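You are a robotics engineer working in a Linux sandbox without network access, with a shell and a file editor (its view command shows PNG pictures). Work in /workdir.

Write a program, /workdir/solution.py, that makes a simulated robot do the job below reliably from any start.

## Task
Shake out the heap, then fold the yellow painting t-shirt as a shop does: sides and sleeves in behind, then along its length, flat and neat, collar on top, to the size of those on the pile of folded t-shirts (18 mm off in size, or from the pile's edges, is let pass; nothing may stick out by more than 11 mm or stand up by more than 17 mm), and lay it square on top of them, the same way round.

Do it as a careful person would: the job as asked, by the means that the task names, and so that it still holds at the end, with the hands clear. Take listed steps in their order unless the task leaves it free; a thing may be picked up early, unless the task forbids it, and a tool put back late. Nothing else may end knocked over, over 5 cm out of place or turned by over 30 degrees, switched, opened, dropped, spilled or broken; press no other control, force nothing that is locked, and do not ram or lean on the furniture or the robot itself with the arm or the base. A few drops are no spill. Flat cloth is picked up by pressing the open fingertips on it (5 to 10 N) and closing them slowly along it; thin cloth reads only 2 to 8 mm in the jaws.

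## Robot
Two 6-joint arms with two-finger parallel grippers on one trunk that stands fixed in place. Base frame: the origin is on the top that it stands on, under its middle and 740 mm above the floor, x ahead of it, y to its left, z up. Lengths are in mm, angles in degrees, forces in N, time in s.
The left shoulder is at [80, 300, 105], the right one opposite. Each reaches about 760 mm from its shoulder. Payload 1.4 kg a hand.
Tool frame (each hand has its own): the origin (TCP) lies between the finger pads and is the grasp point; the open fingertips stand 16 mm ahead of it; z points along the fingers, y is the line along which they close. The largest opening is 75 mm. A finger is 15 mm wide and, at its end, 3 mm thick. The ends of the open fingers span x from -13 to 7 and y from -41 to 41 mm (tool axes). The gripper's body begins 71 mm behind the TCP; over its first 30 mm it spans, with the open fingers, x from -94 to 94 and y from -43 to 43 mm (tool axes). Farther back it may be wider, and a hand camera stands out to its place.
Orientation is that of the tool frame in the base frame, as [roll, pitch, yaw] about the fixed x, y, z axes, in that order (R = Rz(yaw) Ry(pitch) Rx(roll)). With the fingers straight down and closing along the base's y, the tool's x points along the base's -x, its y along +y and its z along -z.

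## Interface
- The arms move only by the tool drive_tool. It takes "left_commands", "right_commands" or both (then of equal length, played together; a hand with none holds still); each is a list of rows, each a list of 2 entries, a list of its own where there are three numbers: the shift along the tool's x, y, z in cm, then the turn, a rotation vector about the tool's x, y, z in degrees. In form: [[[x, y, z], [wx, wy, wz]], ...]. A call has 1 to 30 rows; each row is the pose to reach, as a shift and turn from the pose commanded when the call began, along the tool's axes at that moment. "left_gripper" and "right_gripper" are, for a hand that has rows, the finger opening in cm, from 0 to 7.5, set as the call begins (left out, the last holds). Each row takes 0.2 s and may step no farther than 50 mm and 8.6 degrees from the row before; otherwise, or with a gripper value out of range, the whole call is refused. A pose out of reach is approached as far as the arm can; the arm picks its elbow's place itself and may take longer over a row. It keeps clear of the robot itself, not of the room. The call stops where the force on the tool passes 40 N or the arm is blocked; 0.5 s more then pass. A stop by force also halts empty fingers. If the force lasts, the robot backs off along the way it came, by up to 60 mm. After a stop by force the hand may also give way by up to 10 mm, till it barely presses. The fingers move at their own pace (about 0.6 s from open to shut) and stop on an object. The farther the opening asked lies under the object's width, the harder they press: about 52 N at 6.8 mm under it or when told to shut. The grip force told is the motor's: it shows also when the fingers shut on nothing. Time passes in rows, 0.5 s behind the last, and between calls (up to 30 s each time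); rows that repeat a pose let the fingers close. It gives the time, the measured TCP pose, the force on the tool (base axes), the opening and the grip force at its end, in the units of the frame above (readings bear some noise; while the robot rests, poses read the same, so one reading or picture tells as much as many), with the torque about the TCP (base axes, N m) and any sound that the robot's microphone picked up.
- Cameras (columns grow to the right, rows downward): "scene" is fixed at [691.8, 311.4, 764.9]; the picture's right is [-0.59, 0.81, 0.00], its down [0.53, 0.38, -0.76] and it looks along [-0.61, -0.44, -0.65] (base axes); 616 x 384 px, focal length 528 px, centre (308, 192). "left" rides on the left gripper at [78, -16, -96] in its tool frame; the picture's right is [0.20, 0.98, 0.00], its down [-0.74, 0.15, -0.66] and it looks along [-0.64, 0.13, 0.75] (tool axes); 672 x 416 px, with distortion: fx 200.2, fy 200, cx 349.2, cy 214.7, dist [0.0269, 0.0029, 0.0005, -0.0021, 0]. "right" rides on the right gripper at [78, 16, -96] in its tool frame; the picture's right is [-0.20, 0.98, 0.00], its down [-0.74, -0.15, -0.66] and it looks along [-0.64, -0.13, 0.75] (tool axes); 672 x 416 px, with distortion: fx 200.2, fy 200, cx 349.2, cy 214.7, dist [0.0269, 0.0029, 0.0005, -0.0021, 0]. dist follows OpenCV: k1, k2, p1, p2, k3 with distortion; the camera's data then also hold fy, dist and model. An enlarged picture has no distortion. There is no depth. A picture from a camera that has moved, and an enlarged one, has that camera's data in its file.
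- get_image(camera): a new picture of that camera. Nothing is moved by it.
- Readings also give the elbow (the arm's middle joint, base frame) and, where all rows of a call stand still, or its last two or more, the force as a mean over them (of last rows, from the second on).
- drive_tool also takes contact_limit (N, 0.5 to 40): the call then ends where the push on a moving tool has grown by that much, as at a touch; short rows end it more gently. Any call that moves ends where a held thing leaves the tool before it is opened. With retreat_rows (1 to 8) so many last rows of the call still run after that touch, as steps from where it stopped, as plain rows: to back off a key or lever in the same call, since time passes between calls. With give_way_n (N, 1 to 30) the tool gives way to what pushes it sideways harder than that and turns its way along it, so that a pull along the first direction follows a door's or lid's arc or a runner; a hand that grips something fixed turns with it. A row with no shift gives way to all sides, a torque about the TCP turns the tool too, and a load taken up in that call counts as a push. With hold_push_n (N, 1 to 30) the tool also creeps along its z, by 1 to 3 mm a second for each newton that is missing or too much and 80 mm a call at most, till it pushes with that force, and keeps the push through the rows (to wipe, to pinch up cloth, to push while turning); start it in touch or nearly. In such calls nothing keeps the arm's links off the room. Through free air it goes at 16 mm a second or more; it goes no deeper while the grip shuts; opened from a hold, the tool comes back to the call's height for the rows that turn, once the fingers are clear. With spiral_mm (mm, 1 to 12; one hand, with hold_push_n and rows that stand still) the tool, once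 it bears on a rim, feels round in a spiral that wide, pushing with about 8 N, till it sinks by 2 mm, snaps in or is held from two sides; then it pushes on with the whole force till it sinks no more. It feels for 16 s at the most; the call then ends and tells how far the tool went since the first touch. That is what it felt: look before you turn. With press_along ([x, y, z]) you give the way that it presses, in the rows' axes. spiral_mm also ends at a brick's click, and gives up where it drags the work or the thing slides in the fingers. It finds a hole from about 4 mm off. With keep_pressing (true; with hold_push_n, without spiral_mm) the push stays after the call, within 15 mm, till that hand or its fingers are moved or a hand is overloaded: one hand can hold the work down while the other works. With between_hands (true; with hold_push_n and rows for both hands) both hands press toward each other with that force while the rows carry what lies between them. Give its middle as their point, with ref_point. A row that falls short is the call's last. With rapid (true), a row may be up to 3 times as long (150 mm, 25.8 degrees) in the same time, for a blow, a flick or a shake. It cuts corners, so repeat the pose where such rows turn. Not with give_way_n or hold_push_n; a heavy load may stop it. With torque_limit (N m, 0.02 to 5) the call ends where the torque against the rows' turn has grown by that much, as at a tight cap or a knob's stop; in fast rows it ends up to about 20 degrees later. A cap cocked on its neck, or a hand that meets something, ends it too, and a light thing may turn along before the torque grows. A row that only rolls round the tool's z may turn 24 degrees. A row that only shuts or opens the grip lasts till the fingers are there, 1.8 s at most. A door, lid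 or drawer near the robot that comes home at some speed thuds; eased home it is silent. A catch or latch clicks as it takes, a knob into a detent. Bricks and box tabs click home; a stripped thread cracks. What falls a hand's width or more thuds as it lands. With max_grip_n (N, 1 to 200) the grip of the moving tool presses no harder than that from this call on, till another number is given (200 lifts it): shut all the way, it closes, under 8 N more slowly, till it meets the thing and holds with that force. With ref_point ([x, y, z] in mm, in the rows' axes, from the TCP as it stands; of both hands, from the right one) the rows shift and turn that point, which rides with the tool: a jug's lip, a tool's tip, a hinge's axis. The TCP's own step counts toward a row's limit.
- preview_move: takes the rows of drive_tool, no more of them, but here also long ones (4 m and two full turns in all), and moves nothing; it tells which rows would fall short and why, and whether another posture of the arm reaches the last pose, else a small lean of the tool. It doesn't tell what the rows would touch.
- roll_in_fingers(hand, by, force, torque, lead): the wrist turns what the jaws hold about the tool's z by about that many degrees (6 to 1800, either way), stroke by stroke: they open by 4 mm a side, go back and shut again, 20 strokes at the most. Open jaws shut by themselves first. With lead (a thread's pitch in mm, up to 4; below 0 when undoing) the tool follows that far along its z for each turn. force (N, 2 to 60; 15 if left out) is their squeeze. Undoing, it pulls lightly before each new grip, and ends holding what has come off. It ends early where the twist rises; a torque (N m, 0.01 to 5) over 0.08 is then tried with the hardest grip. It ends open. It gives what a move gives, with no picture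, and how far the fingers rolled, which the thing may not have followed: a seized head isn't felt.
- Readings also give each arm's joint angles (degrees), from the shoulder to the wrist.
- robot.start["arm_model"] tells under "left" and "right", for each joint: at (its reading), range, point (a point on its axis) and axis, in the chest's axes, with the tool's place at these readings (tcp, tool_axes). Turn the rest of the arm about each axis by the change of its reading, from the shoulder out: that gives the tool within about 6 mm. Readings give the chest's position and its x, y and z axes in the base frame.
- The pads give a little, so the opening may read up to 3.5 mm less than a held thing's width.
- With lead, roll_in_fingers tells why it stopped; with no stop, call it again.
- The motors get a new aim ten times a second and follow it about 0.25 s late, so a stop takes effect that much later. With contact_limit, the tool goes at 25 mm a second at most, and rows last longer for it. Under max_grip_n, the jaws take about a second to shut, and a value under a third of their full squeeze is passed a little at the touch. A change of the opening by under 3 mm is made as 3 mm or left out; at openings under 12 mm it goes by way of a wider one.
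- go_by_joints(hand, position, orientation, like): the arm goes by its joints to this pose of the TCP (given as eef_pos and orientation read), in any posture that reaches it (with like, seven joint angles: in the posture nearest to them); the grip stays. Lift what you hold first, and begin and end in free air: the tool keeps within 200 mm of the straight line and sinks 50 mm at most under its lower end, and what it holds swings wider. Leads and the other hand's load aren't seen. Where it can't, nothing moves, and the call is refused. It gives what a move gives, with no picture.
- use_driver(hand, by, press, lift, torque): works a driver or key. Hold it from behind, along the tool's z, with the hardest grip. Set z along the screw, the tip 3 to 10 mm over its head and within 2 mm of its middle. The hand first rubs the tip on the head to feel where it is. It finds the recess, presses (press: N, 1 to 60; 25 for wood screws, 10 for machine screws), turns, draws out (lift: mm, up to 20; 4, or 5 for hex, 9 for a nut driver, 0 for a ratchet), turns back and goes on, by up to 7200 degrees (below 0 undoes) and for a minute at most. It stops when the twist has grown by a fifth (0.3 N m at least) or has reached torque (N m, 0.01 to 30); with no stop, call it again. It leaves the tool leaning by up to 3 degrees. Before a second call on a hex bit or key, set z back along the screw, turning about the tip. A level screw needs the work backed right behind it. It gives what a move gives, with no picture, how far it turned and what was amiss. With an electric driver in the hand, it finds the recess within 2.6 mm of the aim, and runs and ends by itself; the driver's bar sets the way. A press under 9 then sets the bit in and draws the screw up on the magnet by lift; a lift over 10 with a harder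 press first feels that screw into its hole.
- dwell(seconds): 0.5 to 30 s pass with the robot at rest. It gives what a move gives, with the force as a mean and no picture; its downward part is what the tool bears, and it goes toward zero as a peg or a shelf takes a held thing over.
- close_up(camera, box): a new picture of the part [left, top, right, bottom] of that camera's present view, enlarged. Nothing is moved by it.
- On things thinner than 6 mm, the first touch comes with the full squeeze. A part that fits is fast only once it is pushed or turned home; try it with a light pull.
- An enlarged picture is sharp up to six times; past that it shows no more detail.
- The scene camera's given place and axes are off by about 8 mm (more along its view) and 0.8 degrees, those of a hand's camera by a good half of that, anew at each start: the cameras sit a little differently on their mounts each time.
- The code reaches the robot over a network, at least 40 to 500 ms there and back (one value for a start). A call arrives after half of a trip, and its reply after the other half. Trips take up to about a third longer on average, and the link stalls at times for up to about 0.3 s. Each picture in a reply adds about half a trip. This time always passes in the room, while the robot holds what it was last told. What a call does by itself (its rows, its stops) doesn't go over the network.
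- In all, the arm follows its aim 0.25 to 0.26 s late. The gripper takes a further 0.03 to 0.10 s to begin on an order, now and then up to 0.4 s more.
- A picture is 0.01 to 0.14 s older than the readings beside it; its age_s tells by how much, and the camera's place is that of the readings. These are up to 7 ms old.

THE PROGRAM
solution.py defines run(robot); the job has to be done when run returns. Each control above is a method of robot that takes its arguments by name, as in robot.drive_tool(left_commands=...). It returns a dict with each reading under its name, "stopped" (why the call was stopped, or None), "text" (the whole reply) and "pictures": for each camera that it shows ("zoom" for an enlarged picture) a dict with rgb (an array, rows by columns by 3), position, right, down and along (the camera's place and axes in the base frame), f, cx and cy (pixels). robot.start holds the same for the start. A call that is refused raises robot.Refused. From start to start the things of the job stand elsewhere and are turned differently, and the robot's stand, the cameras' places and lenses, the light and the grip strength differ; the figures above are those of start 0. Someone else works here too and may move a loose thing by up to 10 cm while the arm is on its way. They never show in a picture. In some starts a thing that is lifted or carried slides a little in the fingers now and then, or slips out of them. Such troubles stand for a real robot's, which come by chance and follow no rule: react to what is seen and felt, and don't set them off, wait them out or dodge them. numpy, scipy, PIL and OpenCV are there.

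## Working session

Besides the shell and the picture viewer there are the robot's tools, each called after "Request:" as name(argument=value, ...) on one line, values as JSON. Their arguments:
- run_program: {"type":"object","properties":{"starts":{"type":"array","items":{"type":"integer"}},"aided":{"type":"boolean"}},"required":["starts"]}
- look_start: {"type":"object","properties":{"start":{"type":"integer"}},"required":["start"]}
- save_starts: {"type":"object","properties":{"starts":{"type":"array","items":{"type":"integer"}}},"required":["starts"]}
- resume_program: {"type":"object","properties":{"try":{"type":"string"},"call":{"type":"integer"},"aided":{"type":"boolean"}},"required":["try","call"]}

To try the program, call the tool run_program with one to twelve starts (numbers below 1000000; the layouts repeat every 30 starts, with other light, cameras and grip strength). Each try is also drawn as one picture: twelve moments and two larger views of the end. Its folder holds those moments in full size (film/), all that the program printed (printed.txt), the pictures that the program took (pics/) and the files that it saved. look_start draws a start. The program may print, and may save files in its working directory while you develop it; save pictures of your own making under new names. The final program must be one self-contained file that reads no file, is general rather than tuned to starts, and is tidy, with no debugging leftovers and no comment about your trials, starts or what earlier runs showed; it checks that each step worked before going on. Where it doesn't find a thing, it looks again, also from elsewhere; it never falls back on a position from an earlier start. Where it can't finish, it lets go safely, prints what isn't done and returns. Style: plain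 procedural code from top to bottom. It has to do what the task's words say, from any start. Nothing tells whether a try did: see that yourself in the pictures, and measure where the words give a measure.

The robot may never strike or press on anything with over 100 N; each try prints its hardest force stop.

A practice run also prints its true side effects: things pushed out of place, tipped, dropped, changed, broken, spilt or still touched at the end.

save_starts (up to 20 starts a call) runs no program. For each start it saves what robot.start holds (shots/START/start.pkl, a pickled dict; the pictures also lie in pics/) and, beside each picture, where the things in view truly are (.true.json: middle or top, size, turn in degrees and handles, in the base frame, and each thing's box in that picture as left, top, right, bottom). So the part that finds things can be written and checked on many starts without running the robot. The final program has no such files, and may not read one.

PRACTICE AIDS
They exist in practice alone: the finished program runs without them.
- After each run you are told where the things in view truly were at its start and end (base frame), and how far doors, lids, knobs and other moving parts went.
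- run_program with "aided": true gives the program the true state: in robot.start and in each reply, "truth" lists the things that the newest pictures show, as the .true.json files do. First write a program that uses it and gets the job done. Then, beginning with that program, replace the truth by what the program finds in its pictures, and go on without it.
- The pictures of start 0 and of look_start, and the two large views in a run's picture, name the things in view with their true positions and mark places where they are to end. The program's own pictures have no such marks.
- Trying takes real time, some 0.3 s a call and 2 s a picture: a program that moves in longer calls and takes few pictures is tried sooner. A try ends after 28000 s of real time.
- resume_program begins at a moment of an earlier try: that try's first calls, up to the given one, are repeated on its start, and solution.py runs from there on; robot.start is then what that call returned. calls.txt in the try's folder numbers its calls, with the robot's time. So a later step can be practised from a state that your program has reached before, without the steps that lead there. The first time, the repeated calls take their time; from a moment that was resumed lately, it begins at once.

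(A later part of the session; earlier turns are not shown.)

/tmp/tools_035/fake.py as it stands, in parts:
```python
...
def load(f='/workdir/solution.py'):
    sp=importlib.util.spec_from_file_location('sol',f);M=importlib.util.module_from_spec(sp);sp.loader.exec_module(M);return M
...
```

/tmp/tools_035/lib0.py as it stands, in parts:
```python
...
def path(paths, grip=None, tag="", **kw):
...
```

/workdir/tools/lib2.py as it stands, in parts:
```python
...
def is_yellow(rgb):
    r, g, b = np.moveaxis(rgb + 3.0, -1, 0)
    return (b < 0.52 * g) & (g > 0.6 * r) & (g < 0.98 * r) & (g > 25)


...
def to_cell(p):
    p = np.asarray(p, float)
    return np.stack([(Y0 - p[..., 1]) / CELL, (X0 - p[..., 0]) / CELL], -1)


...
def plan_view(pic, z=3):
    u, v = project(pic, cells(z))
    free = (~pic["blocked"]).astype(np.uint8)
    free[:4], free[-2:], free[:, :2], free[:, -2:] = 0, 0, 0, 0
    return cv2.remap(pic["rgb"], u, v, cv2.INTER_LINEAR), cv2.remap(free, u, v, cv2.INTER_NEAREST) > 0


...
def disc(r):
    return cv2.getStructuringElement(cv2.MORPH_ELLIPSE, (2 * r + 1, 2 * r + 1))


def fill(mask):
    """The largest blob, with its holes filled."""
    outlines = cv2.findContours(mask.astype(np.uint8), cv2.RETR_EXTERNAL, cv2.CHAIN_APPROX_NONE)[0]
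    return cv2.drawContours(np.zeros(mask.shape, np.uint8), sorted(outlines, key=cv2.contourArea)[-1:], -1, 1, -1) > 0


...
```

View /workdir/view/a.png

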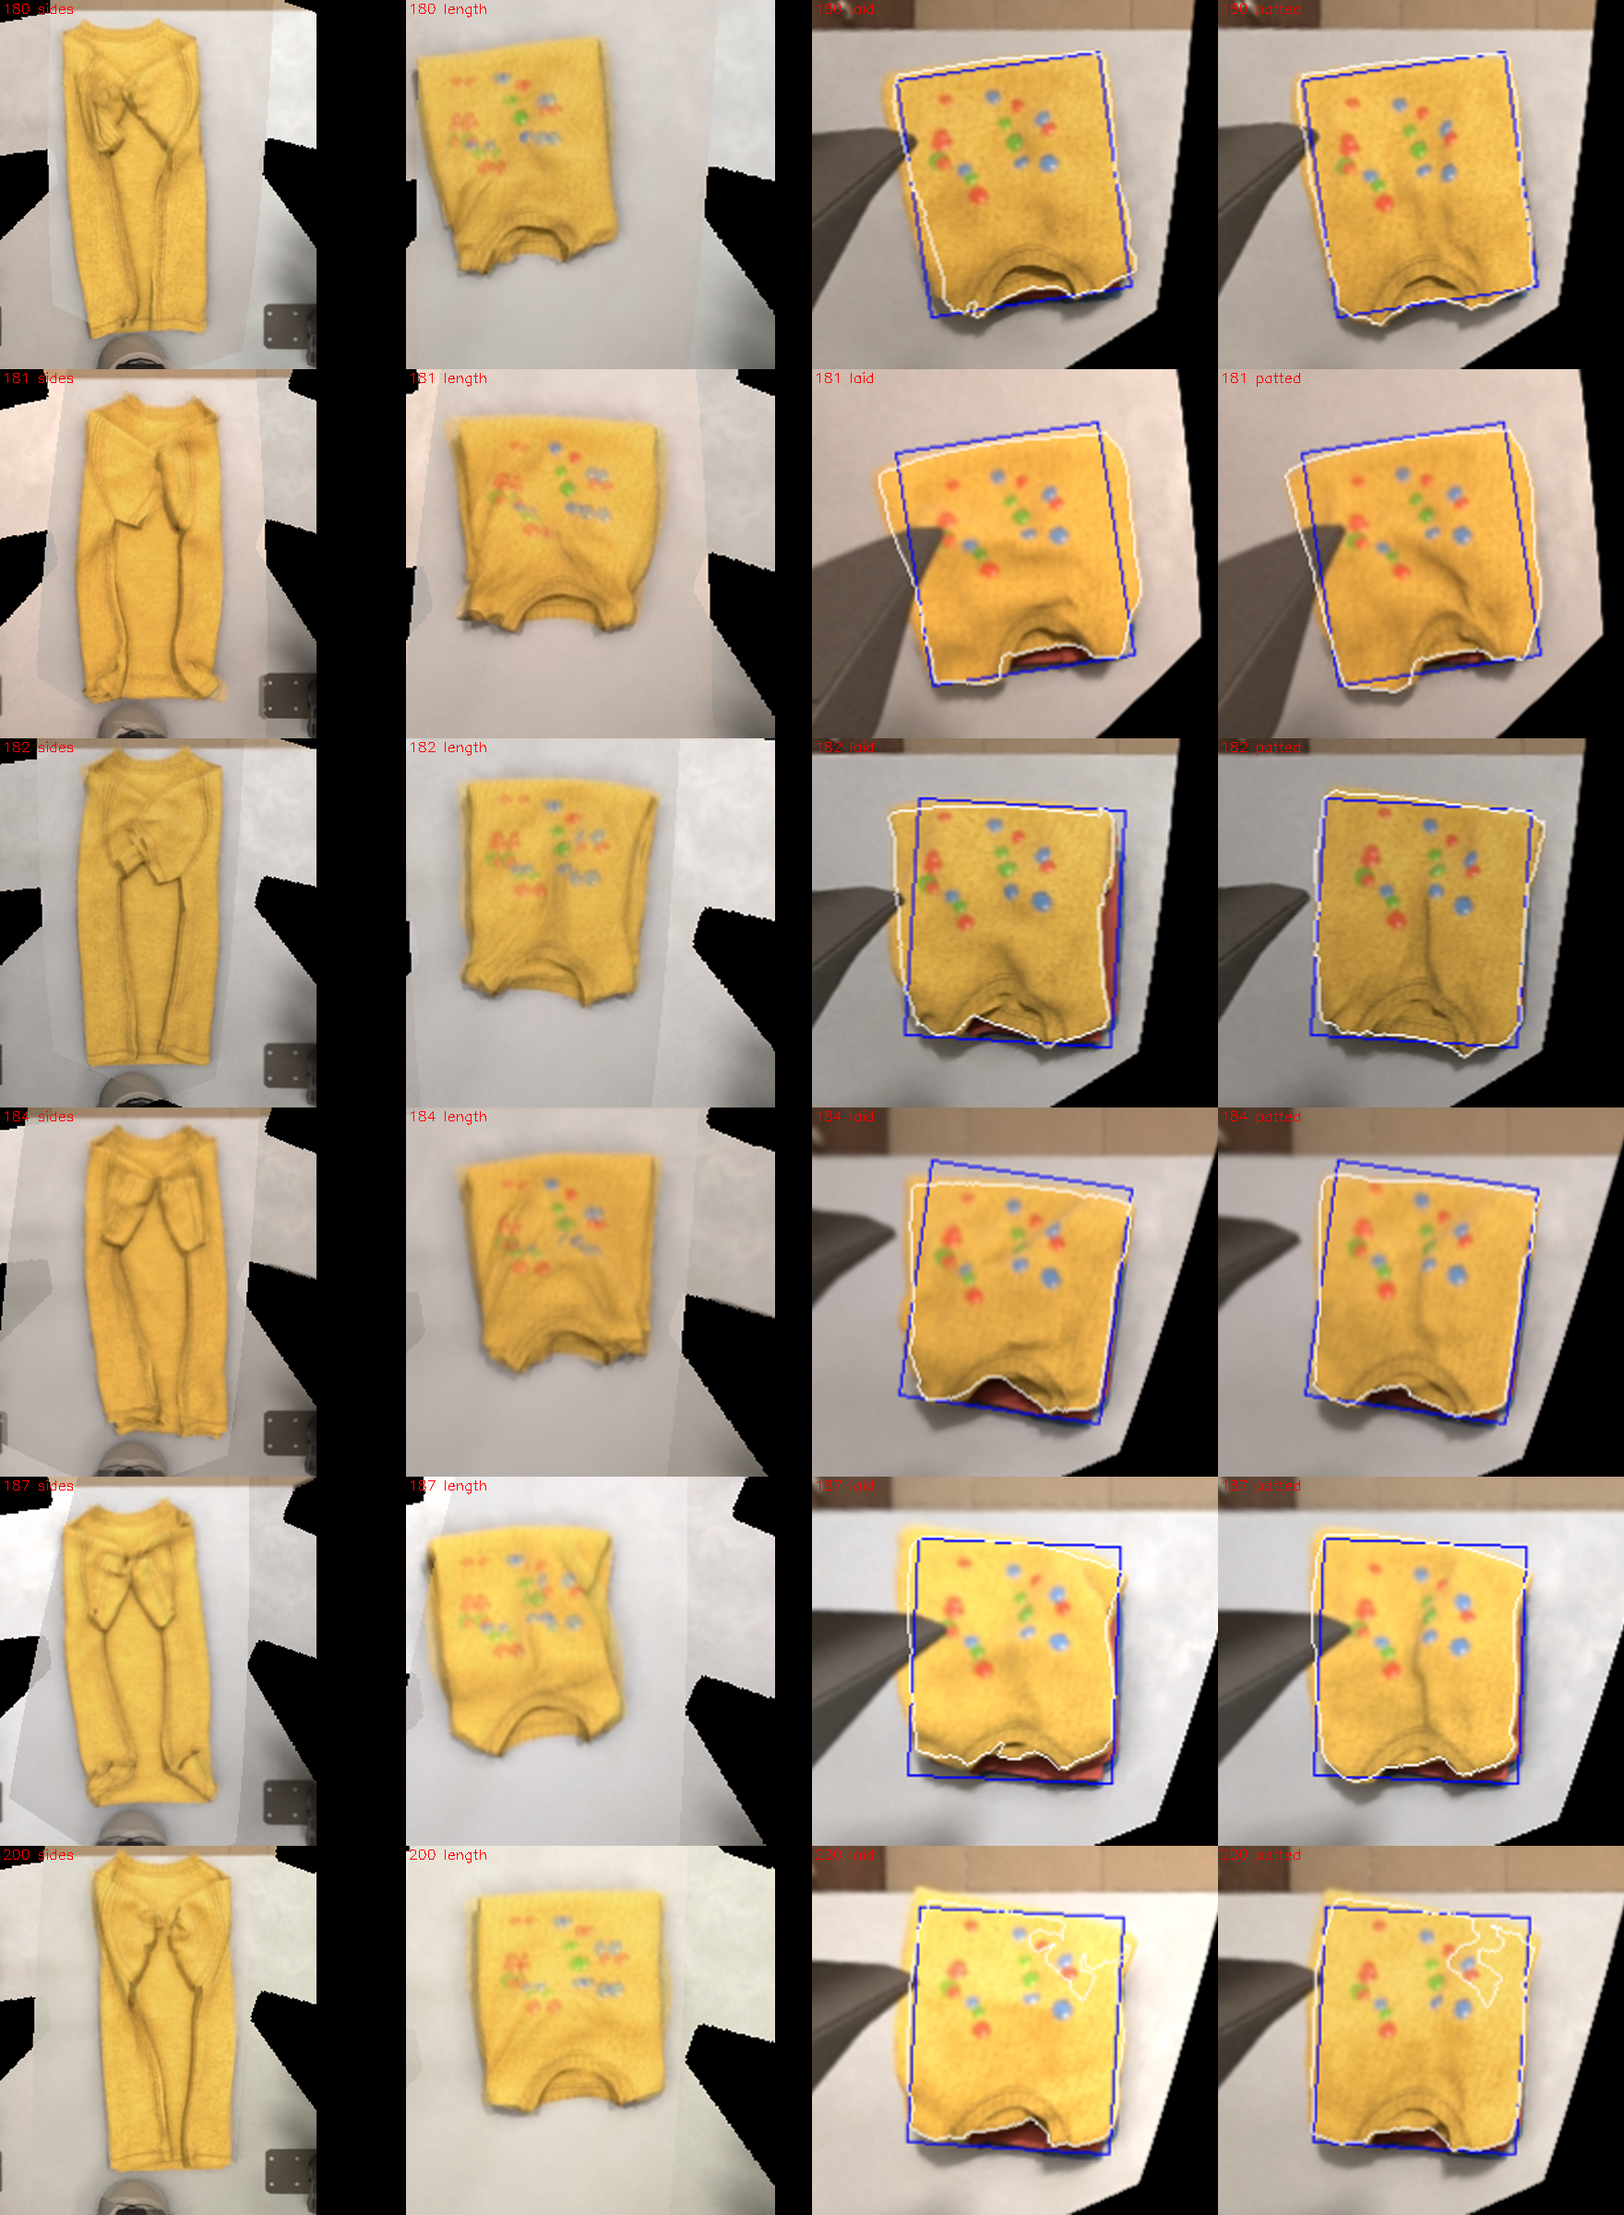

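```bash
cd /workdir; cat tools/lib2.py; python3 - <<'E'
import sys,glob,cv2,numpy as np,pickle
sys.path.insert(0,'/workdir/tools');import fake
M=fake.load()
f=sorted(glob.glob('runs/037_start200/*_patted.pkl'))[0]
pics,truth,pile,reach=pickle.load(open(f,'rb'))
ims=[]
for p in pics:
    rgb,free=M.plan_view(p,47)
    c=M.to_cell(pile[0]).astype(int)
    sub=rgb[c[1]-90:c[1]+90,c[0]-90:c[0]+90]
    y=M.is_yellow(sub.astype(float))
    ims.append(np.hstack([sub,sub*y[...,None]]))
    print(sub[40:130:15,100:160:12].tolist())
cv2.imwrite('view/a.png',cv2.resize(np.uint8(np.vstack(ims))[...,::-1],None,fx=3,fy=3))
E
```

```text
# ---------------------------------------------------------------- cameras

FINGERS = {"left": [(283, 172), (295, 172), (298, 300), (300, 325), (385, 325), (394, 190), (414, 190), (520, 340), (520, 416), (135, 416), (135, 300)],
           "right": [(280, 196), (298, 196), (312, 315), (395, 315), (392, 176), (408, 176), (528, 290), (528, 416), (174, 416), (174, 345)]}
OVERVIEW = {"left": np.array([-1., -8, 66, 81, 47, 99]), "right": np.array([0., -5, 67, 83, 51, 95])}
CLOSE = {"left": np.array([6., -7, 82, 82, 60, 98]), "right": np.array([-12., -12, 88, 82, 54, 89])}
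LEFTWARD = dict(OVERVIEW, left=np.array([-76., -11, 87, 82, 65, 104]))
SPREAD = np.radians([1.0, 3, 3, 3.5, 0.4, 0.4])
PLATE_CORNER = np.array([95., 200, 3])
X0, Y0, CELL, SHAPE = 680, 660, 2.0, (370, 570)


def pixel_rays(pic, uv):
    K = np.array([[pic["f"], 0, pic["cx"]], [0, pic.get("fy", pic["f"]), pic["cy"]], [0, 0, 1]])
    xy = cv2.undistortPoints(np.asarray(uv, float).reshape(-1, 1, 2) + 0.5, K, np.asarray(pic.get("dist", np.zeros(5)), float)).reshape(-1, 2)
    d = np.c_[xy, np.ones(len(xy))] @ pic["axes"].T
    return d / np.linalg.norm(d, axis=1)[:, None]


def project(pic, points):
    d = (points - pic["position"]) @ pic["axes"]
    z = np.maximum(d[..., 2], 1e-3)
    x, y = np.clip(d[..., 0] / z, -9, 9), np.clip(d[..., 1] / z, -9, 9)
    k = pic.get("dist", np.zeros(5))
    r2 = x * x + y * y
    g = 1 + k[0] * r2 + k[1] * r2 * r2
    u = pic["cx"] - 0.5 + pic["f"] * (x * g + 2 * k[2] * x * y + k[3] * (r2 + 2 * x * x))
    v = pic["cy"] - 0.5 + pic.get("fy", pic["f"]) * (y * g + k[2] * (r2 + 2 * y * y) + 2 * k[3] * x * y)
    return u.astype(np.float32), v.astype(np.float32)


def finger_mask(h):
    return cv2.dilate(cv2.fillPoly(np.zeros((416, 672), np.uint8), [np.array(FINGERS[h])], 1), disc(4)) > 0


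def edge_planes(pic):
    grey = cv2.cvtColor(pic["rgb"], cv2.COLOR_RGB2GRAY)
    found = cv2.createLineSegmentDetector(cv2.LSD_REFINE_STD, 0.8, 0.8, 1.2).detect((255 * (grey / 255) ** 0.6).astype(np.uint8))[0]
    ends = np.zeros((0, 4)) if found is None else found.reshape(-1, 4)
    rgb = pic["rgb"].astype(float)
    skip = cv2.dilate((pic["blocked"] | is_yellow(rgb) | is_red(rgb)).astype(np.uint8), np.ones((9, 9), np.uint8))
    u, v = np.clip((ends[:, :2] + ends[:, 2:]) / 2, 0, [grey.shape[1] - 1, grey.shape[0] - 1]).astype(int).T
    ends = ends[(np.linalg.norm(ends[:, :2] - ends[:, 2:], axis=1) > 18) & (skip[v, u] == 0)]
    if not len(ends):
        return np.zeros((0, 3)), np.zeros(0)
    normals = np.cross(pixel_rays(pic, ends[:, :2]), pixel_rays(pic, ends[:, 2:]))
    size = np.linalg.norm(normals, axis=1)
    return normals / size[:, None], size


def error_axes(h, q):
    p, R, axes, points = fk(h, q)
    sag = axes[1] * np.radians(0.003) * (np.linalg.norm((p - points[0])[:2]) - 400)
    return np.c_[axes[0], axes[1], axes[4], R[:, 2], R[:, 0], R[:, 1]], sag


def square_up(views, x, spread, rounds=12):
    for k in range(rounds):
        H, g, score = np.diag(spread ** -2.0), -x / spread ** 2, 0
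        for normals, size, basis, fixed in views:
            m = normals @ Rot.from_rotvec(basis @ x + fixed).as_matrix().T
            nearest = np.abs(m).argmin(1)
            r = m[np.arange(len(m)), nearest]
            sigma = (0.002 + 0.0012 / size) * (1 + 3 * 0.6 ** k)
            w = 1 / sigma ** 2 / (1 + (r / sigma / 2) ** 2) ** 2
            J = np.cross(m, np.eye(3)[nearest]) @ basis
            H, g = H + J.T @ (J * w[:, None]), g - J.T @ (w * r)
            score += np.sum(np.minimum(size, 0.5) * np.exp(-(r / 0.012) ** 2))
        x = x + np.linalg.solve(H, g)
    return x, score - 0.03 * np.sum((x / spread) ** 2)


def calibrate(h):
    views = S["edges"][h]
    grid = np.radians(np.arange(-9, 9.1, 1.0))
    tries = np.zeros((len(grid) ** 3, 6))
    tries[:, 1:4] = np.stack(np.meshgrid(grid, grid, grid), -1).reshape(-1, 3)
    score = 0
    for normals, size, basis, fixed in views:
        R = Rot.from_rotvec(tries @ basis.T + fixed).as_matrix()
        r = np.abs(R @ normals.T).min(1)
        score = score + np.exp(-(r / 0.018) ** 2) @ np.minimum(size, 0.5)
    S["offsets"][h] = max((square_up(views, tries[i], SPREAD) for i in np.argsort(-score)[:8]), key=lambda t: t[1])[0]


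def tool_error(h, q):
    basis, sag = error_axes(h, q)
    return Rot.from_rotvec(basis[:, :4] @ S["offsets"][h][:4] + sag).as_matrix()


def levers(h, q):
    p, R, axes, points = fk(h, q)
    return np.cross([axes[0], axes[3], axes[4], R[:, 2]], p - points[[0, 3, 4, 5]])


def tool_shift(h, q):
    """How far the joints' offsets put the tool from where it is read, reckoned from the arm's home posture."""
    return S["offsets"][h][:4] @ (levers(h, q) - S["arm"][h]["levers"]) + [-2, 0, 0]


def prepare(cam, pic):
    pic = dict(pic, cam=cam, position=np.array(pic["position"], float))
    pic["axes"] = Rot.from_matrix(np.array([pic["right"], pic["down"], pic["along"]]).T).as_matrix()
    pic["blocked"] = finger_mask(cam) if cam in HANDS and "dist" in pic else np.zeros(pic["rgb"].shape[:2], bool)
    return pic


def note_edges(h, pic=None):
    pic = prepare(h, pic or S["robot"].get_image(camera=h)["pictures"][h])
    S["edges"][h].append(edge_planes(pic) + error_axes(h, joints(h)))
    return pic


def correct(h, pic, refine=True):
    basis, sag = error_axes(h, joints(h))
    w = basis @ S["offsets"][h] + sag
    if refine:
        w = w + square_up([edge_planes(pic) + (np.eye(3), w)], np.zeros(3), np.radians([0.3] * 3), 6)[0]
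    R, (tcp, tool) = Rot.from_rotvec(w).as_matrix(), pose(h)
    return dict(pic, axes=R @ pic["axes"], position=tcp + tool_shift(h, joints(h)) + R @ (pic["position"] + tool @ mount_error(h) - tcp))


def photo(h):
    r = S["robot"].get_image(camera=h)
    if r.get("truth"): S["last"]["truth"] = r["truth"]  #dev
    return correct(h, prepare(h, r["pictures"][h]))


def is_yellow(rgb):
    r, g, b = np.moveaxis(rgb + 3.0, -1, 0)
    return (b < 0.52 * g) & (g > 0.6 * r) & (g < 0.98 * r) & (g > 25)


def is_red(rgb):
    r, g, b = np.moveaxis(rgb + 3.0, -1, 0)
    return (g < 0.58 * r) & (b < 0.58 * r) & (b > 0.55 * g) & (r > 60)


def is_pile(rgb):
    return is_red(rgb) | (rgb[..., 2] + 3 > 1.45 * (rgb[..., 0] + 3))


def cells(z=0):
    x, y = np.meshgrid(X0 - CELL * np.arange(SHAPE[0]), Y0 - CELL * np.arange(SHAPE[1]), indexing="ij")
    return np.stack([x, y, np.full(SHAPE, float(z))], -1)


def to_cell(p):
    p = np.asarray(p, float)
    return np.stack([(Y0 - p[..., 1]) / CELL, (X0 - p[..., 0]) / CELL], -1)


def from_cell(c):
    c = np.asarray(c, float)
    return np.stack([X0 - CELL * c[..., 1], Y0 - CELL * c[..., 0]], -1)


def plan_view(pic, z=3):
    u, v = project(pic, cells(z))
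    free = (~pic["blocked"]).astype(np.uint8)
    free[:4], free[-2:], free[:, :2], free[:, -2:] = 0, 0, 0, 0
    return cv2.remap(pic["rgb"], u, v, cv2.INTER_LINEAR), cv2.remap(free, u, v, cv2.INTER_NEAREST) > 0


def merge(pics, z=3):
    """Plan picture and the shirt's outline: what every camera that sees a spot takes for the shirt."""
    yes, no, colour, weight = np.zeros(SHAPE, bool), np.zeros(SHAPE, bool), 0, 0
    for pic in pics:
        rgb, free = plan_view(pic, z)
        own = fill(is_yellow(rgb.astype(float)) & free)
        yes, no = yes | own, no | (free & ~own)
        colour, weight = colour + rgb * free[..., None].astype(float), weight + free[..., None]
    mask = cv2.morphologyEx((yes & ~no).astype(np.uint8), cv2.MORPH_CLOSE, disc(4))
    return (colour / np.maximum(weight, 1)).astype(np.uint8), fill(mask)


def disc(r):
    return cv2.getStructuringElement(cv2.MORPH_ELLIPSE, (2 * r + 1, 2 * r + 1))


def fill(mask):
    """The largest blob, with its holes filled."""
    outlines = cv2.findContours(mask.astype(np.uint8), cv2.RETR_EXTERNAL, cv2.CHAIN_APPROX_NONE)[0]
    return cv2.drawContours(np.zeros(mask.shape, np.uint8), sorted(outlines, key=cv2.contourArea)[-1:], -1, 1, -1) > 0


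def outline(mask):
    return from_cell(max(cv2.findContours(mask.astype(np.uint8), cv2.RETR_EXTERNAL, cv2.CHAIN_APPROX_NONE)[0], key=len)[:, 0])


def plate_corner(pic, side):
    """Where the picture shows the inner front corner of an arm's dark base plate; None if it doesn't."""
    x, y = np.meshgrid(np.arange(-70, 51), np.arange(-50, 86), indexing="ij")
    u, v = project(pic, (PLATE_CORNER + np.dstack([x, y, 0 * x])) * [1, side, 1])
    light = np.log(cv2.remap(pic["rgb"], u, v, cv2.INTER_LINEAR).max(-1) + np.float32(10))
    free = np.float32(cv2.erode(cv2.remap(np.uint8(~pic["blocked"]), u, v, cv2.INTER_NEAREST), disc(2)))

    def mean(x0, x1, y0, y1):
        patch = np.zeros((41, 56), np.float32)
        patch[x0 + 30:x1 + 30, y0 + 10:y1 + 10] = 1
        n = cv2.matchTemplate(free, patch, cv2.TM_CCORR)
        return np.where(n > 0.25 * patch.sum(), cv2.matchTemplate(light * free, patch, cv2.TM_CCORR) / np.maximum(n, 1), np.nan)
    front, inner = mean(1, 6, 6, 45) - mean(-4, 1, 6, 45), mean(-30, -5, -5, 0) - mean(-30, -5, 0, 5)
    contrast = np.minimum(front, inner)
    i, j = np.unravel_index(np.nan_to_num(contrast + front + inner, nan=-9).argmax(), contrast.shape)
    return (PLATE_CORNER + [i - 39.5, j - 40.5, 0]) * [1, side, 1] if contrast[i, j] > 0.3 else None


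def mount_error(h):
    return np.median(S["mount_errors"][h][-15:] or [np.zeros(3)], 0)


def note_mount(h, pic):
    """Works out from the two base plates by how much the camera sits off its given place on the hand."""
    left, right = plate_corner(pic, 1), plate_corner(pic, -1)
    if left is not None and right is not None:
        scale = (left - right)[1] / (2 * PLATE_CORNER[1])
        place = PLATE_CORNER * [1, 0, 1] + (pic["position"] - (left + right) / 2) / scale
        S["mount_errors"][h].append(mount_error(h) + pose(h)[1].T @ (place - pic["position"]))


def look(poses=OVERVIEW, z=3):
    """Takes both hands up and clear, and gives the plan picture at height z with the shirt's outline."""
    for attempt in range(4):
        arrived = swing_to(poses, grip=75, hold=1, tag="look")
        if arrived and all(np.abs(joints(h) - poses[h]).max() < 4 for h in HANDS):
            break
        if not arrived:
            for h in HANDS:
                p, R = fk(h, [0, 10, 65, 70, 90, 0])[:2]
                angles = Rot.from_matrix(R).as_euler("xyz", degrees=True)
                S["last"] = S["robot"].go_by_joints(hand=h, position=p.tolist(), orientation=angles.tolist())
                show("home")  #dev
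            settle(HANDS)
    pics = [photo(h) for h in HANDS]
    if poses is OVERVIEW:
        for h, pic in zip(HANDS, pics):
            note_mount(h, pic)
    log("REG", [(len(S["mount_errors"][h]), np.round(S["mount_errors"][h][-1:], 1).tolist(), mount_error(h).round(1).tolist()) for h in HANDS])  #dev
    dev_look(pics, z)  #dev
    return merge(pics, z)


def set_up_cameras():
    S["edges"] = {h: [] for h in HANDS}
    for h in HANDS:
        note_edges(h, S["robot"].start["pictures"][h])
    pic, (p, R) = prepare("left", S["robot"].start["pictures"]["left"]), pose("left")
    S["mount"] = dict(pic, position=R.T @ (pic["position"] - p), axes=R.T @ pic["axes"])
    for q in [{h: np.array([0., 0, 65, 70, 90, roll]) for h in HANDS} for roll in (-80, 0)] + [OVERVIEW]:
        swing_to(q, hold=1, tag="calib")
        pics = {h: note_edges(h) for h in HANDS}
    for h in HANDS:
        calibrate(h)
        note_mount(h, correct(h, pics[h]))
        log("offsets", h, np.degrees(S["offsets"][h]).round(1))  #dev
[[[243, 199, 93], [247, 206, 101], [253, 219, 117], [247, 214, 110], [244, 223, 164]], [[244, 203, 95], [157, 173, 204], [248, 210, 104], [252, 218, 112], [229, 214, 197]], [[224, 181, 105], [247, 204, 99], [247, 212, 106], [249, 218, 113], [203, 192, 181]], [[235, 179, 76], [244, 194, 89], [247, 201, 94], [248, 211, 104], [214, 203, 192]], [[232, 178, 71], [241, 188, 81], [245, 198, 91], [248, 207, 99], [212, 201, 188]], [[235, 182, 76], [237, 183, 79], [240, 188, 83], [249, 202, 93], [211, 200, 190]]]
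[[[254, 213, 100], [255, 228, 115], [255, 226, 113], [255, 234, 124], [0, 0, 0]], [[254, 213, 98], [255, 208, 95], [255, 210, 98], [0, 0, 0], [0, 0, 0]], [[151, 219, 71], [255, 205, 92], [255, 132, 97], [0, 0, 0], [0, 0, 0]], [[254, 217, 121], [254, 199, 89], [0, 0, 0], [0, 0, 0], [0, 0, 0]], [[255, 227, 116], [255, 201, 89], [0, 0, 0], [0, 0, 0], [0, 0, 0]], [[255, 218, 108], [0, 0, 0], [0, 0, 0], [0, 0, 0], [0, 0, 0]]]
```

View /workdir/view/a.png

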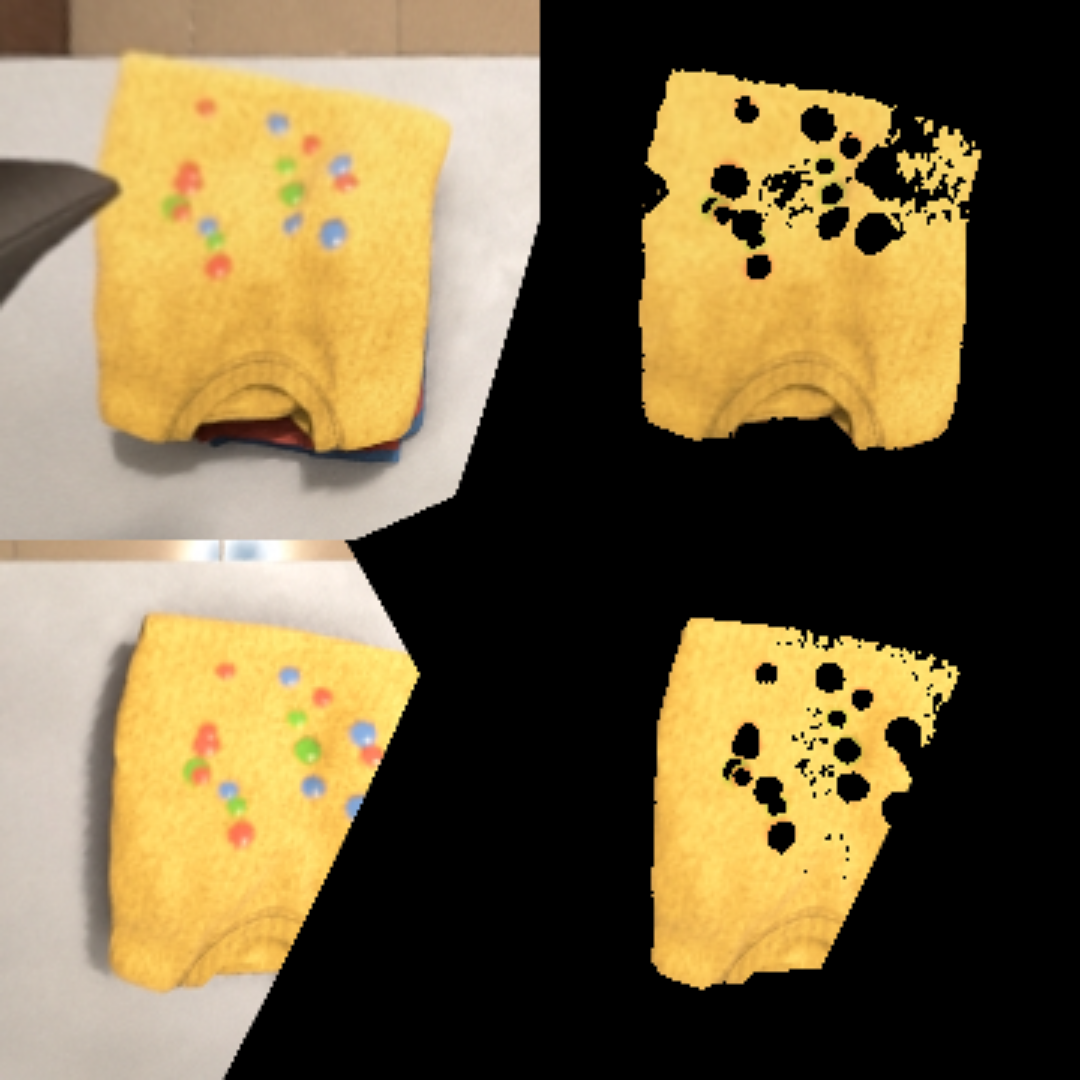

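```bash
cd /workdir; cat > /tmp/ys.py <<'E'
import sys,glob,cv2,numpy as np,pickle
sys.path.insert(0,'/workdir/tools');import fake
M=fake.load()
for d in sorted(glob.glob('runs/03[0-7]_start*')):
    o=[]
    for kind,z in (('laid',55),('sides',10)):
        fs=sorted(glob.glob(d+'/[0-9][0-9]_%s.pkl'%kind))
        if not fs: o.append('-');continue
        pics=pickle.load(open(fs[0],'rb'))[0]
        s=''
        for p in pics:
            rgb=cv2.blur(p['rgb'],(2,2)).astype(float);r,g,b=np.moveaxis(rgb+3,-1,0)
            loose=M.fill((b<0.6*g)&(g>0.6*r)&(g<1.0*r)&(g>25)&~p['blocked'])
            inner=cv2.erode(np.uint8(loose),M.disc(4))>0
            paint=cv2.dilate(np.uint8(inner&((g<0.65*r)|(g>1.0*r))),M.disc(4))>0
            k=inner&~paint
            out=~(cv2.dilate(np.uint8(loose),M.disc(5))>0)&(g>0.6*r)&(g<0.98*r)
            br=out&(g>150)
            if k.sum()<100: continue
            s+=' in %.2f g%3.0f gr%.2f out %.2f/%.2f gb%3.0f|'%(np.percentile((b/g)[k],99.5),np.percentile(g[k],99),np.percentile((g/r)[k],99.5),np.sort((b/g)[out&(g>25)])[100],np.sort((b/g)[br])[100] if br.sum()>100 else 1,np.sort((g-b)[out])[-100])
        o.append(s)
    print(d[5:],*o)
E
python3 /tmp/ys.py
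```

```text
030_start16 - -
030_start22 - -
030_start26 - -
030_start8 - -
031_start65 - -
031_start68 - -
031_start69  in 0.50 g211 gr0.82 out 0.43/0.43 gb104| in 0.54 g226 gr0.88 out 0.51/0.56 gb 76|  in 0.51 g216 gr0.84 out 0.63/0.77 gb 37| in 0.51 g203 gr0.80 out 0.62/0.78 gb 34|
031_start70  in 0.51 g198 gr0.78 out 0.43/0.43 gb 97| in 0.52 g199 gr0.79 out 0.47/0.58 gb 65|  in 0.50 g189 gr0.78 out 0.62/0.88 gb 32| in 0.50 g193 gr0.77 out 0.58/0.76 gb 37|
031_start73 - -
031_start75 - -
031_start76 - -
031_start82 -  in 0.52 g203 gr0.80 out 0.63/0.79 gb 32| in 0.53 g180 gr0.79 out 0.62/0.87 gb 29|
031_start83  in 0.52 g199 gr0.83 out 0.42/0.42 gb101| in 0.55 g210 gr0.83 out 0.43/0.56 gb 69|  in 0.51 g208 gr0.83 out 0.59/0.77 gb 36| in 0.51 g193 gr0.81 out 0.60/0.77 gb 35|
031_start85 - -
031_start86 - -
031_start87  in 0.49 g186 gr0.79 out 0.43/0.51 gb 83| in 0.52 g188 gr0.79 out 0.43/0.59 gb 64|  in 0.50 g188 gr0.79 out 0.59/0.87 gb 33| in 0.50 g190 gr0.76 out 0.60/0.77 gb 36|
032_start106  in 0.53 g167 gr0.78 out 0.55/0.83 gb 55| in 0.51 g165 gr0.78 out 0.43/0.64 gb 83|  in 0.51 g184 gr0.78 out 0.64/0.90 gb 29| in 0.53 g184 gr0.77 out 0.63/0.82 gb 29|
032_start112  in 0.52 g207 gr0.82 out 0.45/0.57 gb 71| in 0.53 g223 gr0.87 out 0.49/0.57 gb 77|  in 0.52 g208 gr0.82 out 0.60/0.77 gb 36| in 0.50 g231 gr0.91 out 0.60/0.74 gb 43|
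032_start116 - -
032_start117  in 0.50 g159 gr0.79 out 0.40/0.80 gb 83| in 0.53 g164 gr0.79 out 0.43/0.75 gb 61|  in 0.49 g171 gr0.79 out 0.57/0.85 gb 32| in 0.49 g164 gr0.76 out 0.59/0.86 gb 30|
032_start60 - -
032_start61  in 0.52 g205 gr0.82 out 0.45/0.45 gb 98| in 0.61 g229 gr0.90 out 0.50/0.59 gb 72|  in 0.55 g205 gr0.81 out 0.64/0.81 gb 30| in 0.52 g178 gr0.78 out 0.61/0.83 gb 30|
032_start62 -  in 0.49 g198 gr0.78 out 0.60/0.76 gb 37| in 0.50 g201 gr0.79 out 0.58/0.65 gb 67|
032_start63  in 0.54 g204 gr0.88 out 0.44/0.47 gb 91| in 0.53 g212 gr0.88 out 0.27/0.39 gb112|  in 0.53 g201 gr0.87 out 0.64/0.90 gb 28| in 0.51 g197 gr0.84 out 0.64/0.87 gb 28|
032_start64 -  in 0.56 g238 gr0.93 out 0.67/0.81 gb 31| in 0.53 g242 gr0.95 out 0.65/0.79 gb 35|
032_start66 -  in 0.49 g207 gr0.81 out 0.60/0.76 gb 37| in 0.51 g184 gr0.78 out 0.61/0.79 gb 32|
032_start67 -  in 0.52 g184 gr0.83 out 0.59/0.88 gb 31| in 0.49 g207 gr0.81 out 0.59/0.75 gb 40|
032_start98 -  in 0.51 g186 gr0.80 out 0.64/0.90 gb 28| in 0.55 g207 gr0.85 out 0.62/0.81 gb 35|
033_start121  in 0.49 g198 gr0.82 out 0.43/0.43 gb101| in 0.52 g191 gr0.82 out 0.45/0.58 gb 65|  in 0.50 g180 gr0.82 out 0.62/0.89 gb 29| in 0.52 g209 gr0.83 out 0.63/0.79 gb 34|
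033_start122  in 0.51 g171 gr0.80 out 0.50/0.80 gb 60| in 0.52 g175 gr0.80 out 0.53/0.77 gb 59|  in 0.51 g180 gr0.79 out 0.61/0.88 gb 30| in 0.51 g189 gr0.78 out 0.60/0.85 gb 37|
033_start124  in 0.50 g205 gr0.80 out 0.49/0.56 gb 79| in 0.51 g197 gr0.80 out 0.37/0.57 gb 85|  in 0.50 g188 gr0.79 out 0.60/0.87 gb 32| in 0.50 g194 gr0.79 out 0.61/0.82 gb 33|
033_start125  in 0.49 g227 gr0.89 out 0.41/0.41 gb118| in 0.49 g190 gr0.82 out 0.42/0.55 gb 70|  in 0.49 g216 gr0.84 out 0.60/0.74 gb 41| in 0.49 g209 gr0.82 out 0.59/0.75 gb 41|
033_start127  in 0.54 g224 gr0.88 out 0.46/0.47 gb114| in 0.52 g213 gr0.83 out 0.34/0.44 gb104|  in 0.53 g198 gr0.82 out 0.63/0.92 gb 27| in 0.53 g190 gr0.80 out 0.64/0.89 gb 28|
033_start129  in 0.51 g172 gr0.88 out 0.44/0.47 gb 87| in 0.57 g190 gr0.88 out 0.59/0.64 gb 57|  in 0.53 g172 gr0.88 out 0.64/0.95 gb 23| in 0.50 g182 gr0.80 out 0.61/0.86 gb 31|
033_start131  in 0.50 g184 gr0.80 out 0.45/0.45 gb 94| in 0.54 g191 gr0.81 out 0.53/0.74 gb 52|  in 0.52 g184 gr0.79 out 0.62/0.89 gb 30| in 0.50 g169 gr0.80 out 0.58/0.86 gb 31|
033_start134  in 0.53 g176 gr0.86 out 0.45/0.45 gb 89| in 0.52 g181 gr0.85 out 0.37/0.61 gb 75|  in 0.50 g171 gr0.84 out 0.62/0.90 gb 26| in 0.51 g198 gr0.83 out 0.62/0.79 gb 32|
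033_start138  in 0.52 g198 gr0.82 out 0.49/0.55 gb 77| in 0.54 g216 gr0.84 out 0.28/0.38 gb119|  in 0.51 g199 gr0.82 out 0.61/0.78 gb 34| in 0.51 g198 gr0.85 out 0.62/0.79 gb 32|
033_start140  in 0.50 g170 gr0.79 out 0.49/0.50 gb 81| in 0.53 g206 gr0.81 out 0.62/0.64 gb 58|  in 0.55 g194 gr0.79 out 0.67/0.83 gb 26| in 0.51 g166 gr0.78 out 0.62/0.89 gb 27|
033_start141 - -
033_start144  in 0.54 g196 gr0.81 out 0.43/0.44 gb 95| in 0.57 g177 gr0.81 out 0.53/0.80 gb 48|  in 0.50 g170 gr0.80 out 0.59/0.90 gb 27| in 0.52 g166 gr0.81 out 0.63/0.91 gb 24|
034_start150 - -
034_start153  in 0.50 g176 gr0.78 out 0.42/0.42 gb 97| in 0.52 g183 gr0.79 out 0.28/0.57 gb104|  in 0.50 g193 gr0.78 out 0.61/0.85 gb 33| in 0.50 g195 gr0.78 out 0.62/0.77 gb 34|
034_start156  in 0.52 g231 gr0.91 out 0.45/0.45 gb105| in 0.55 g242 gr0.95 out 0.27/0.35 gb125|  in 0.54 g240 gr0.94 out 0.64/0.78 gb 37| in 0.54 g211 gr0.83 out 0.64/0.79 gb 33|
034_start158 -  in 0.53 g186 gr0.83 out 0.66/0.92 gb 25| in 0.54 g205 gr0.84 out 0.65/0.81 gb 28|
034_start160  in 0.50 g184 gr0.79 out 0.45/0.45 gb 90| in 0.56 g189 gr0.79 out 0.49/0.60 gb 63|  in 0.51 g184 gr0.79 out 0.59/0.88 gb 31| in 0.50 g189 gr0.77 out 0.59/0.78 gb 34|
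034_start162  in 0.50 g227 gr0.88 out 0.44/0.44 gb115| in 0.55 g221 gr0.86 out 0.57/0.62 gb 59|  in 0.51 g205 gr0.81 out 0.63/0.78 gb 33| in 0.51 g208 gr0.82 out 0.64/0.79 gb 33|
034_start163  in 0.52 g205 gr0.81 out 0.44/0.45 gb105| in 0.56 g223 gr0.87 out 0.38/0.53 gb 94|  in 0.52 g201 gr0.79 out 0.61/0.78 gb 33| in 0.52 g183 gr0.77 out 0.62/0.87 gb 29|
034_start165  in 0.54 g206 gr0.85 out 0.43/0.43 gb102| in 0.51 g206 gr0.86 out 0.43/0.56 gb 69|  in 0.52 g219 gr0.86 out 0.62/0.77 gb 36| in 0.48 g200 gr0.82 out 0.59/0.76 gb 36|
034_start166  in 0.50 g220 gr0.86 out 0.41/0.56 gb 76| in 0.54 g234 gr0.91 out 0.45/0.54 gb 81|  in 0.51 g209 gr0.83 out 0.61/0.77 gb 36| in 0.50 g218 gr0.85 out 0.62/0.77 gb 36|
034_start167  in 0.50 g218 gr0.85 out 0.42/0.43 gb111| in 0.52 g202 gr0.79 out 0.51/0.57 gb 69|  in 0.50 g204 gr0.80 out 0.60/0.77 gb 35| in 0.50 g179 gr0.78 out 0.61/0.85 gb 31|
034_start169  in 0.51 g220 gr0.87 out 0.53/0.57 gb 73| in 0.54 g204 gr0.80 out 0.30/0.40 gb111|  in 0.49 g205 gr0.81 out 0.60/0.76 gb 37| in 0.51 g200 gr0.82 out 0.61/0.78 gb 35|
034_start172  in 0.52 g206 gr0.81 out 0.42/0.57 gb 68| in 0.52 g210 gr0.82 out 0.46/0.57 gb 70|  in 0.51 g183 gr0.78 out 0.63/0.89 gb 29| in 0.52 g189 gr0.80 out 0.64/0.80 gb 30|
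035_start150 - -
035_start158 - -
035_start163 - -
035_start165 - -
035_start166 - -
035_start167 - -
035_start169 - -
035_start172 - -
036_start150 - -
036_start165 - -
036_start172 - -
037_start180  in 0.50 g200 gr0.82 out 0.47/0.48 gb 95| in 0.54 g197 gr0.82 out 0.22/0.42 gb111|  in 0.51 g197 gr0.82 out 0.61/0.86 gb 34| in 0.53 g222 gr0.87 out 0.62/0.69 gb 57|
037_start181  in 0.49 g208 gr0.81 out 0.44/0.45 gb100| in 0.56 g205 gr0.81 out 0.46/0.55 gb 76|  in 0.51 g219 gr0.86 out 0.61/0.75 gb 40| in 0.51 g189 gr0.82 out 0.63/0.86 gb 31|
037_start182  in 0.52 g195 gr0.83 out 0.47/0.51 gb 82| in 0.56 g194 gr0.84 out 0.54/0.60 gb 63|  in 0.52 g180 gr0.83 out 0.62/0.90 gb 28| in 0.51 g197 gr0.82 out 0.61/0.66 gb 60|
037_start184  in 0.54 g196 gr0.79 out 0.49/0.51 gb 86| in 0.54 g197 gr0.78 out 0.40/0.59 gb 84|  in 0.51 g204 gr0.79 out 0.65/0.79 gb 31| in 0.50 g174 gr0.77 out 0.62/0.87 gb 29|
037_start185  in 0.52 g190 gr0.85 out 0.43/0.43 gb 92| in 0.56 g203 gr0.84 out 0.29/0.39 gb116|  in 0.52 g196 gr0.85 out 0.61/0.87 gb 32| in 0.54 g222 gr0.88 out 0.64/0.81 gb 31|
037_start187  in 0.53 g234 gr0.91 out 0.47/0.47 gb120| in 0.56 g253 gr0.99 out 0.33/0.36 gb135|  in 0.53 g235 gr0.92 out 0.67/0.80 gb 33| in 0.52 g190 gr0.81 out 0.64/0.82 gb 28|
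037_start189  in 0.50 g206 gr0.81 out 0.43/0.43 gb101| in 0.52 g213 gr0.83 out 0.48/0.56 gb 77|  in 0.50 g195 gr0.78 out 0.60/0.78 gb 35| in 0.52 g175 gr0.78 out 0.65/0.82 gb 28|
037_start191  in 0.54 g189 gr0.79 out 0.45/0.45 gb 95| in 0.55 g205 gr0.81 out 0.56/0.74 gb 54|  in 0.51 g197 gr0.78 out 0.64/0.79 gb 31| in 0.51 g164 gr0.79 out 0.62/0.89 gb 26|
037_start194  in 0.48 g167 gr0.76 out 0.44/0.46 gb 85| in 0.55 g179 gr0.77 out 0.22/0.38 gb112|  in 0.49 g162 gr0.77 out 0.61/0.89 gb 27| in 0.50 g210 gr0.82 out 0.61/0.76 gb 37|
037_start198  in 0.49 g200 gr0.83 out 0.48/0.57 gb 70| in 0.53 g211 gr0.82 out 0.29/0.40 gb112|  in 0.49 g199 gr0.81 out 0.60/0.81 gb 35| in 0.52 g226 gr0.88 out 0.63/0.78 gb 34|
037_start200  in 0.55 g249 gr0.97 out 0.48/0.48 gb118| in 0.56 g245 gr0.95 out 0.58/0.58 gb 79|  in 0.53 g216 gr0.87 out 0.62/0.76 gb 36| in 0.51 g209 gr0.87 out 0.57/0.74 gb 40|
037_start202 -  in 0.52 g193 gr0.79 out 0.64/0.89 gb 30| in 0.52 g192 gr0.81 out 0.62/0.80 gb 31|
```

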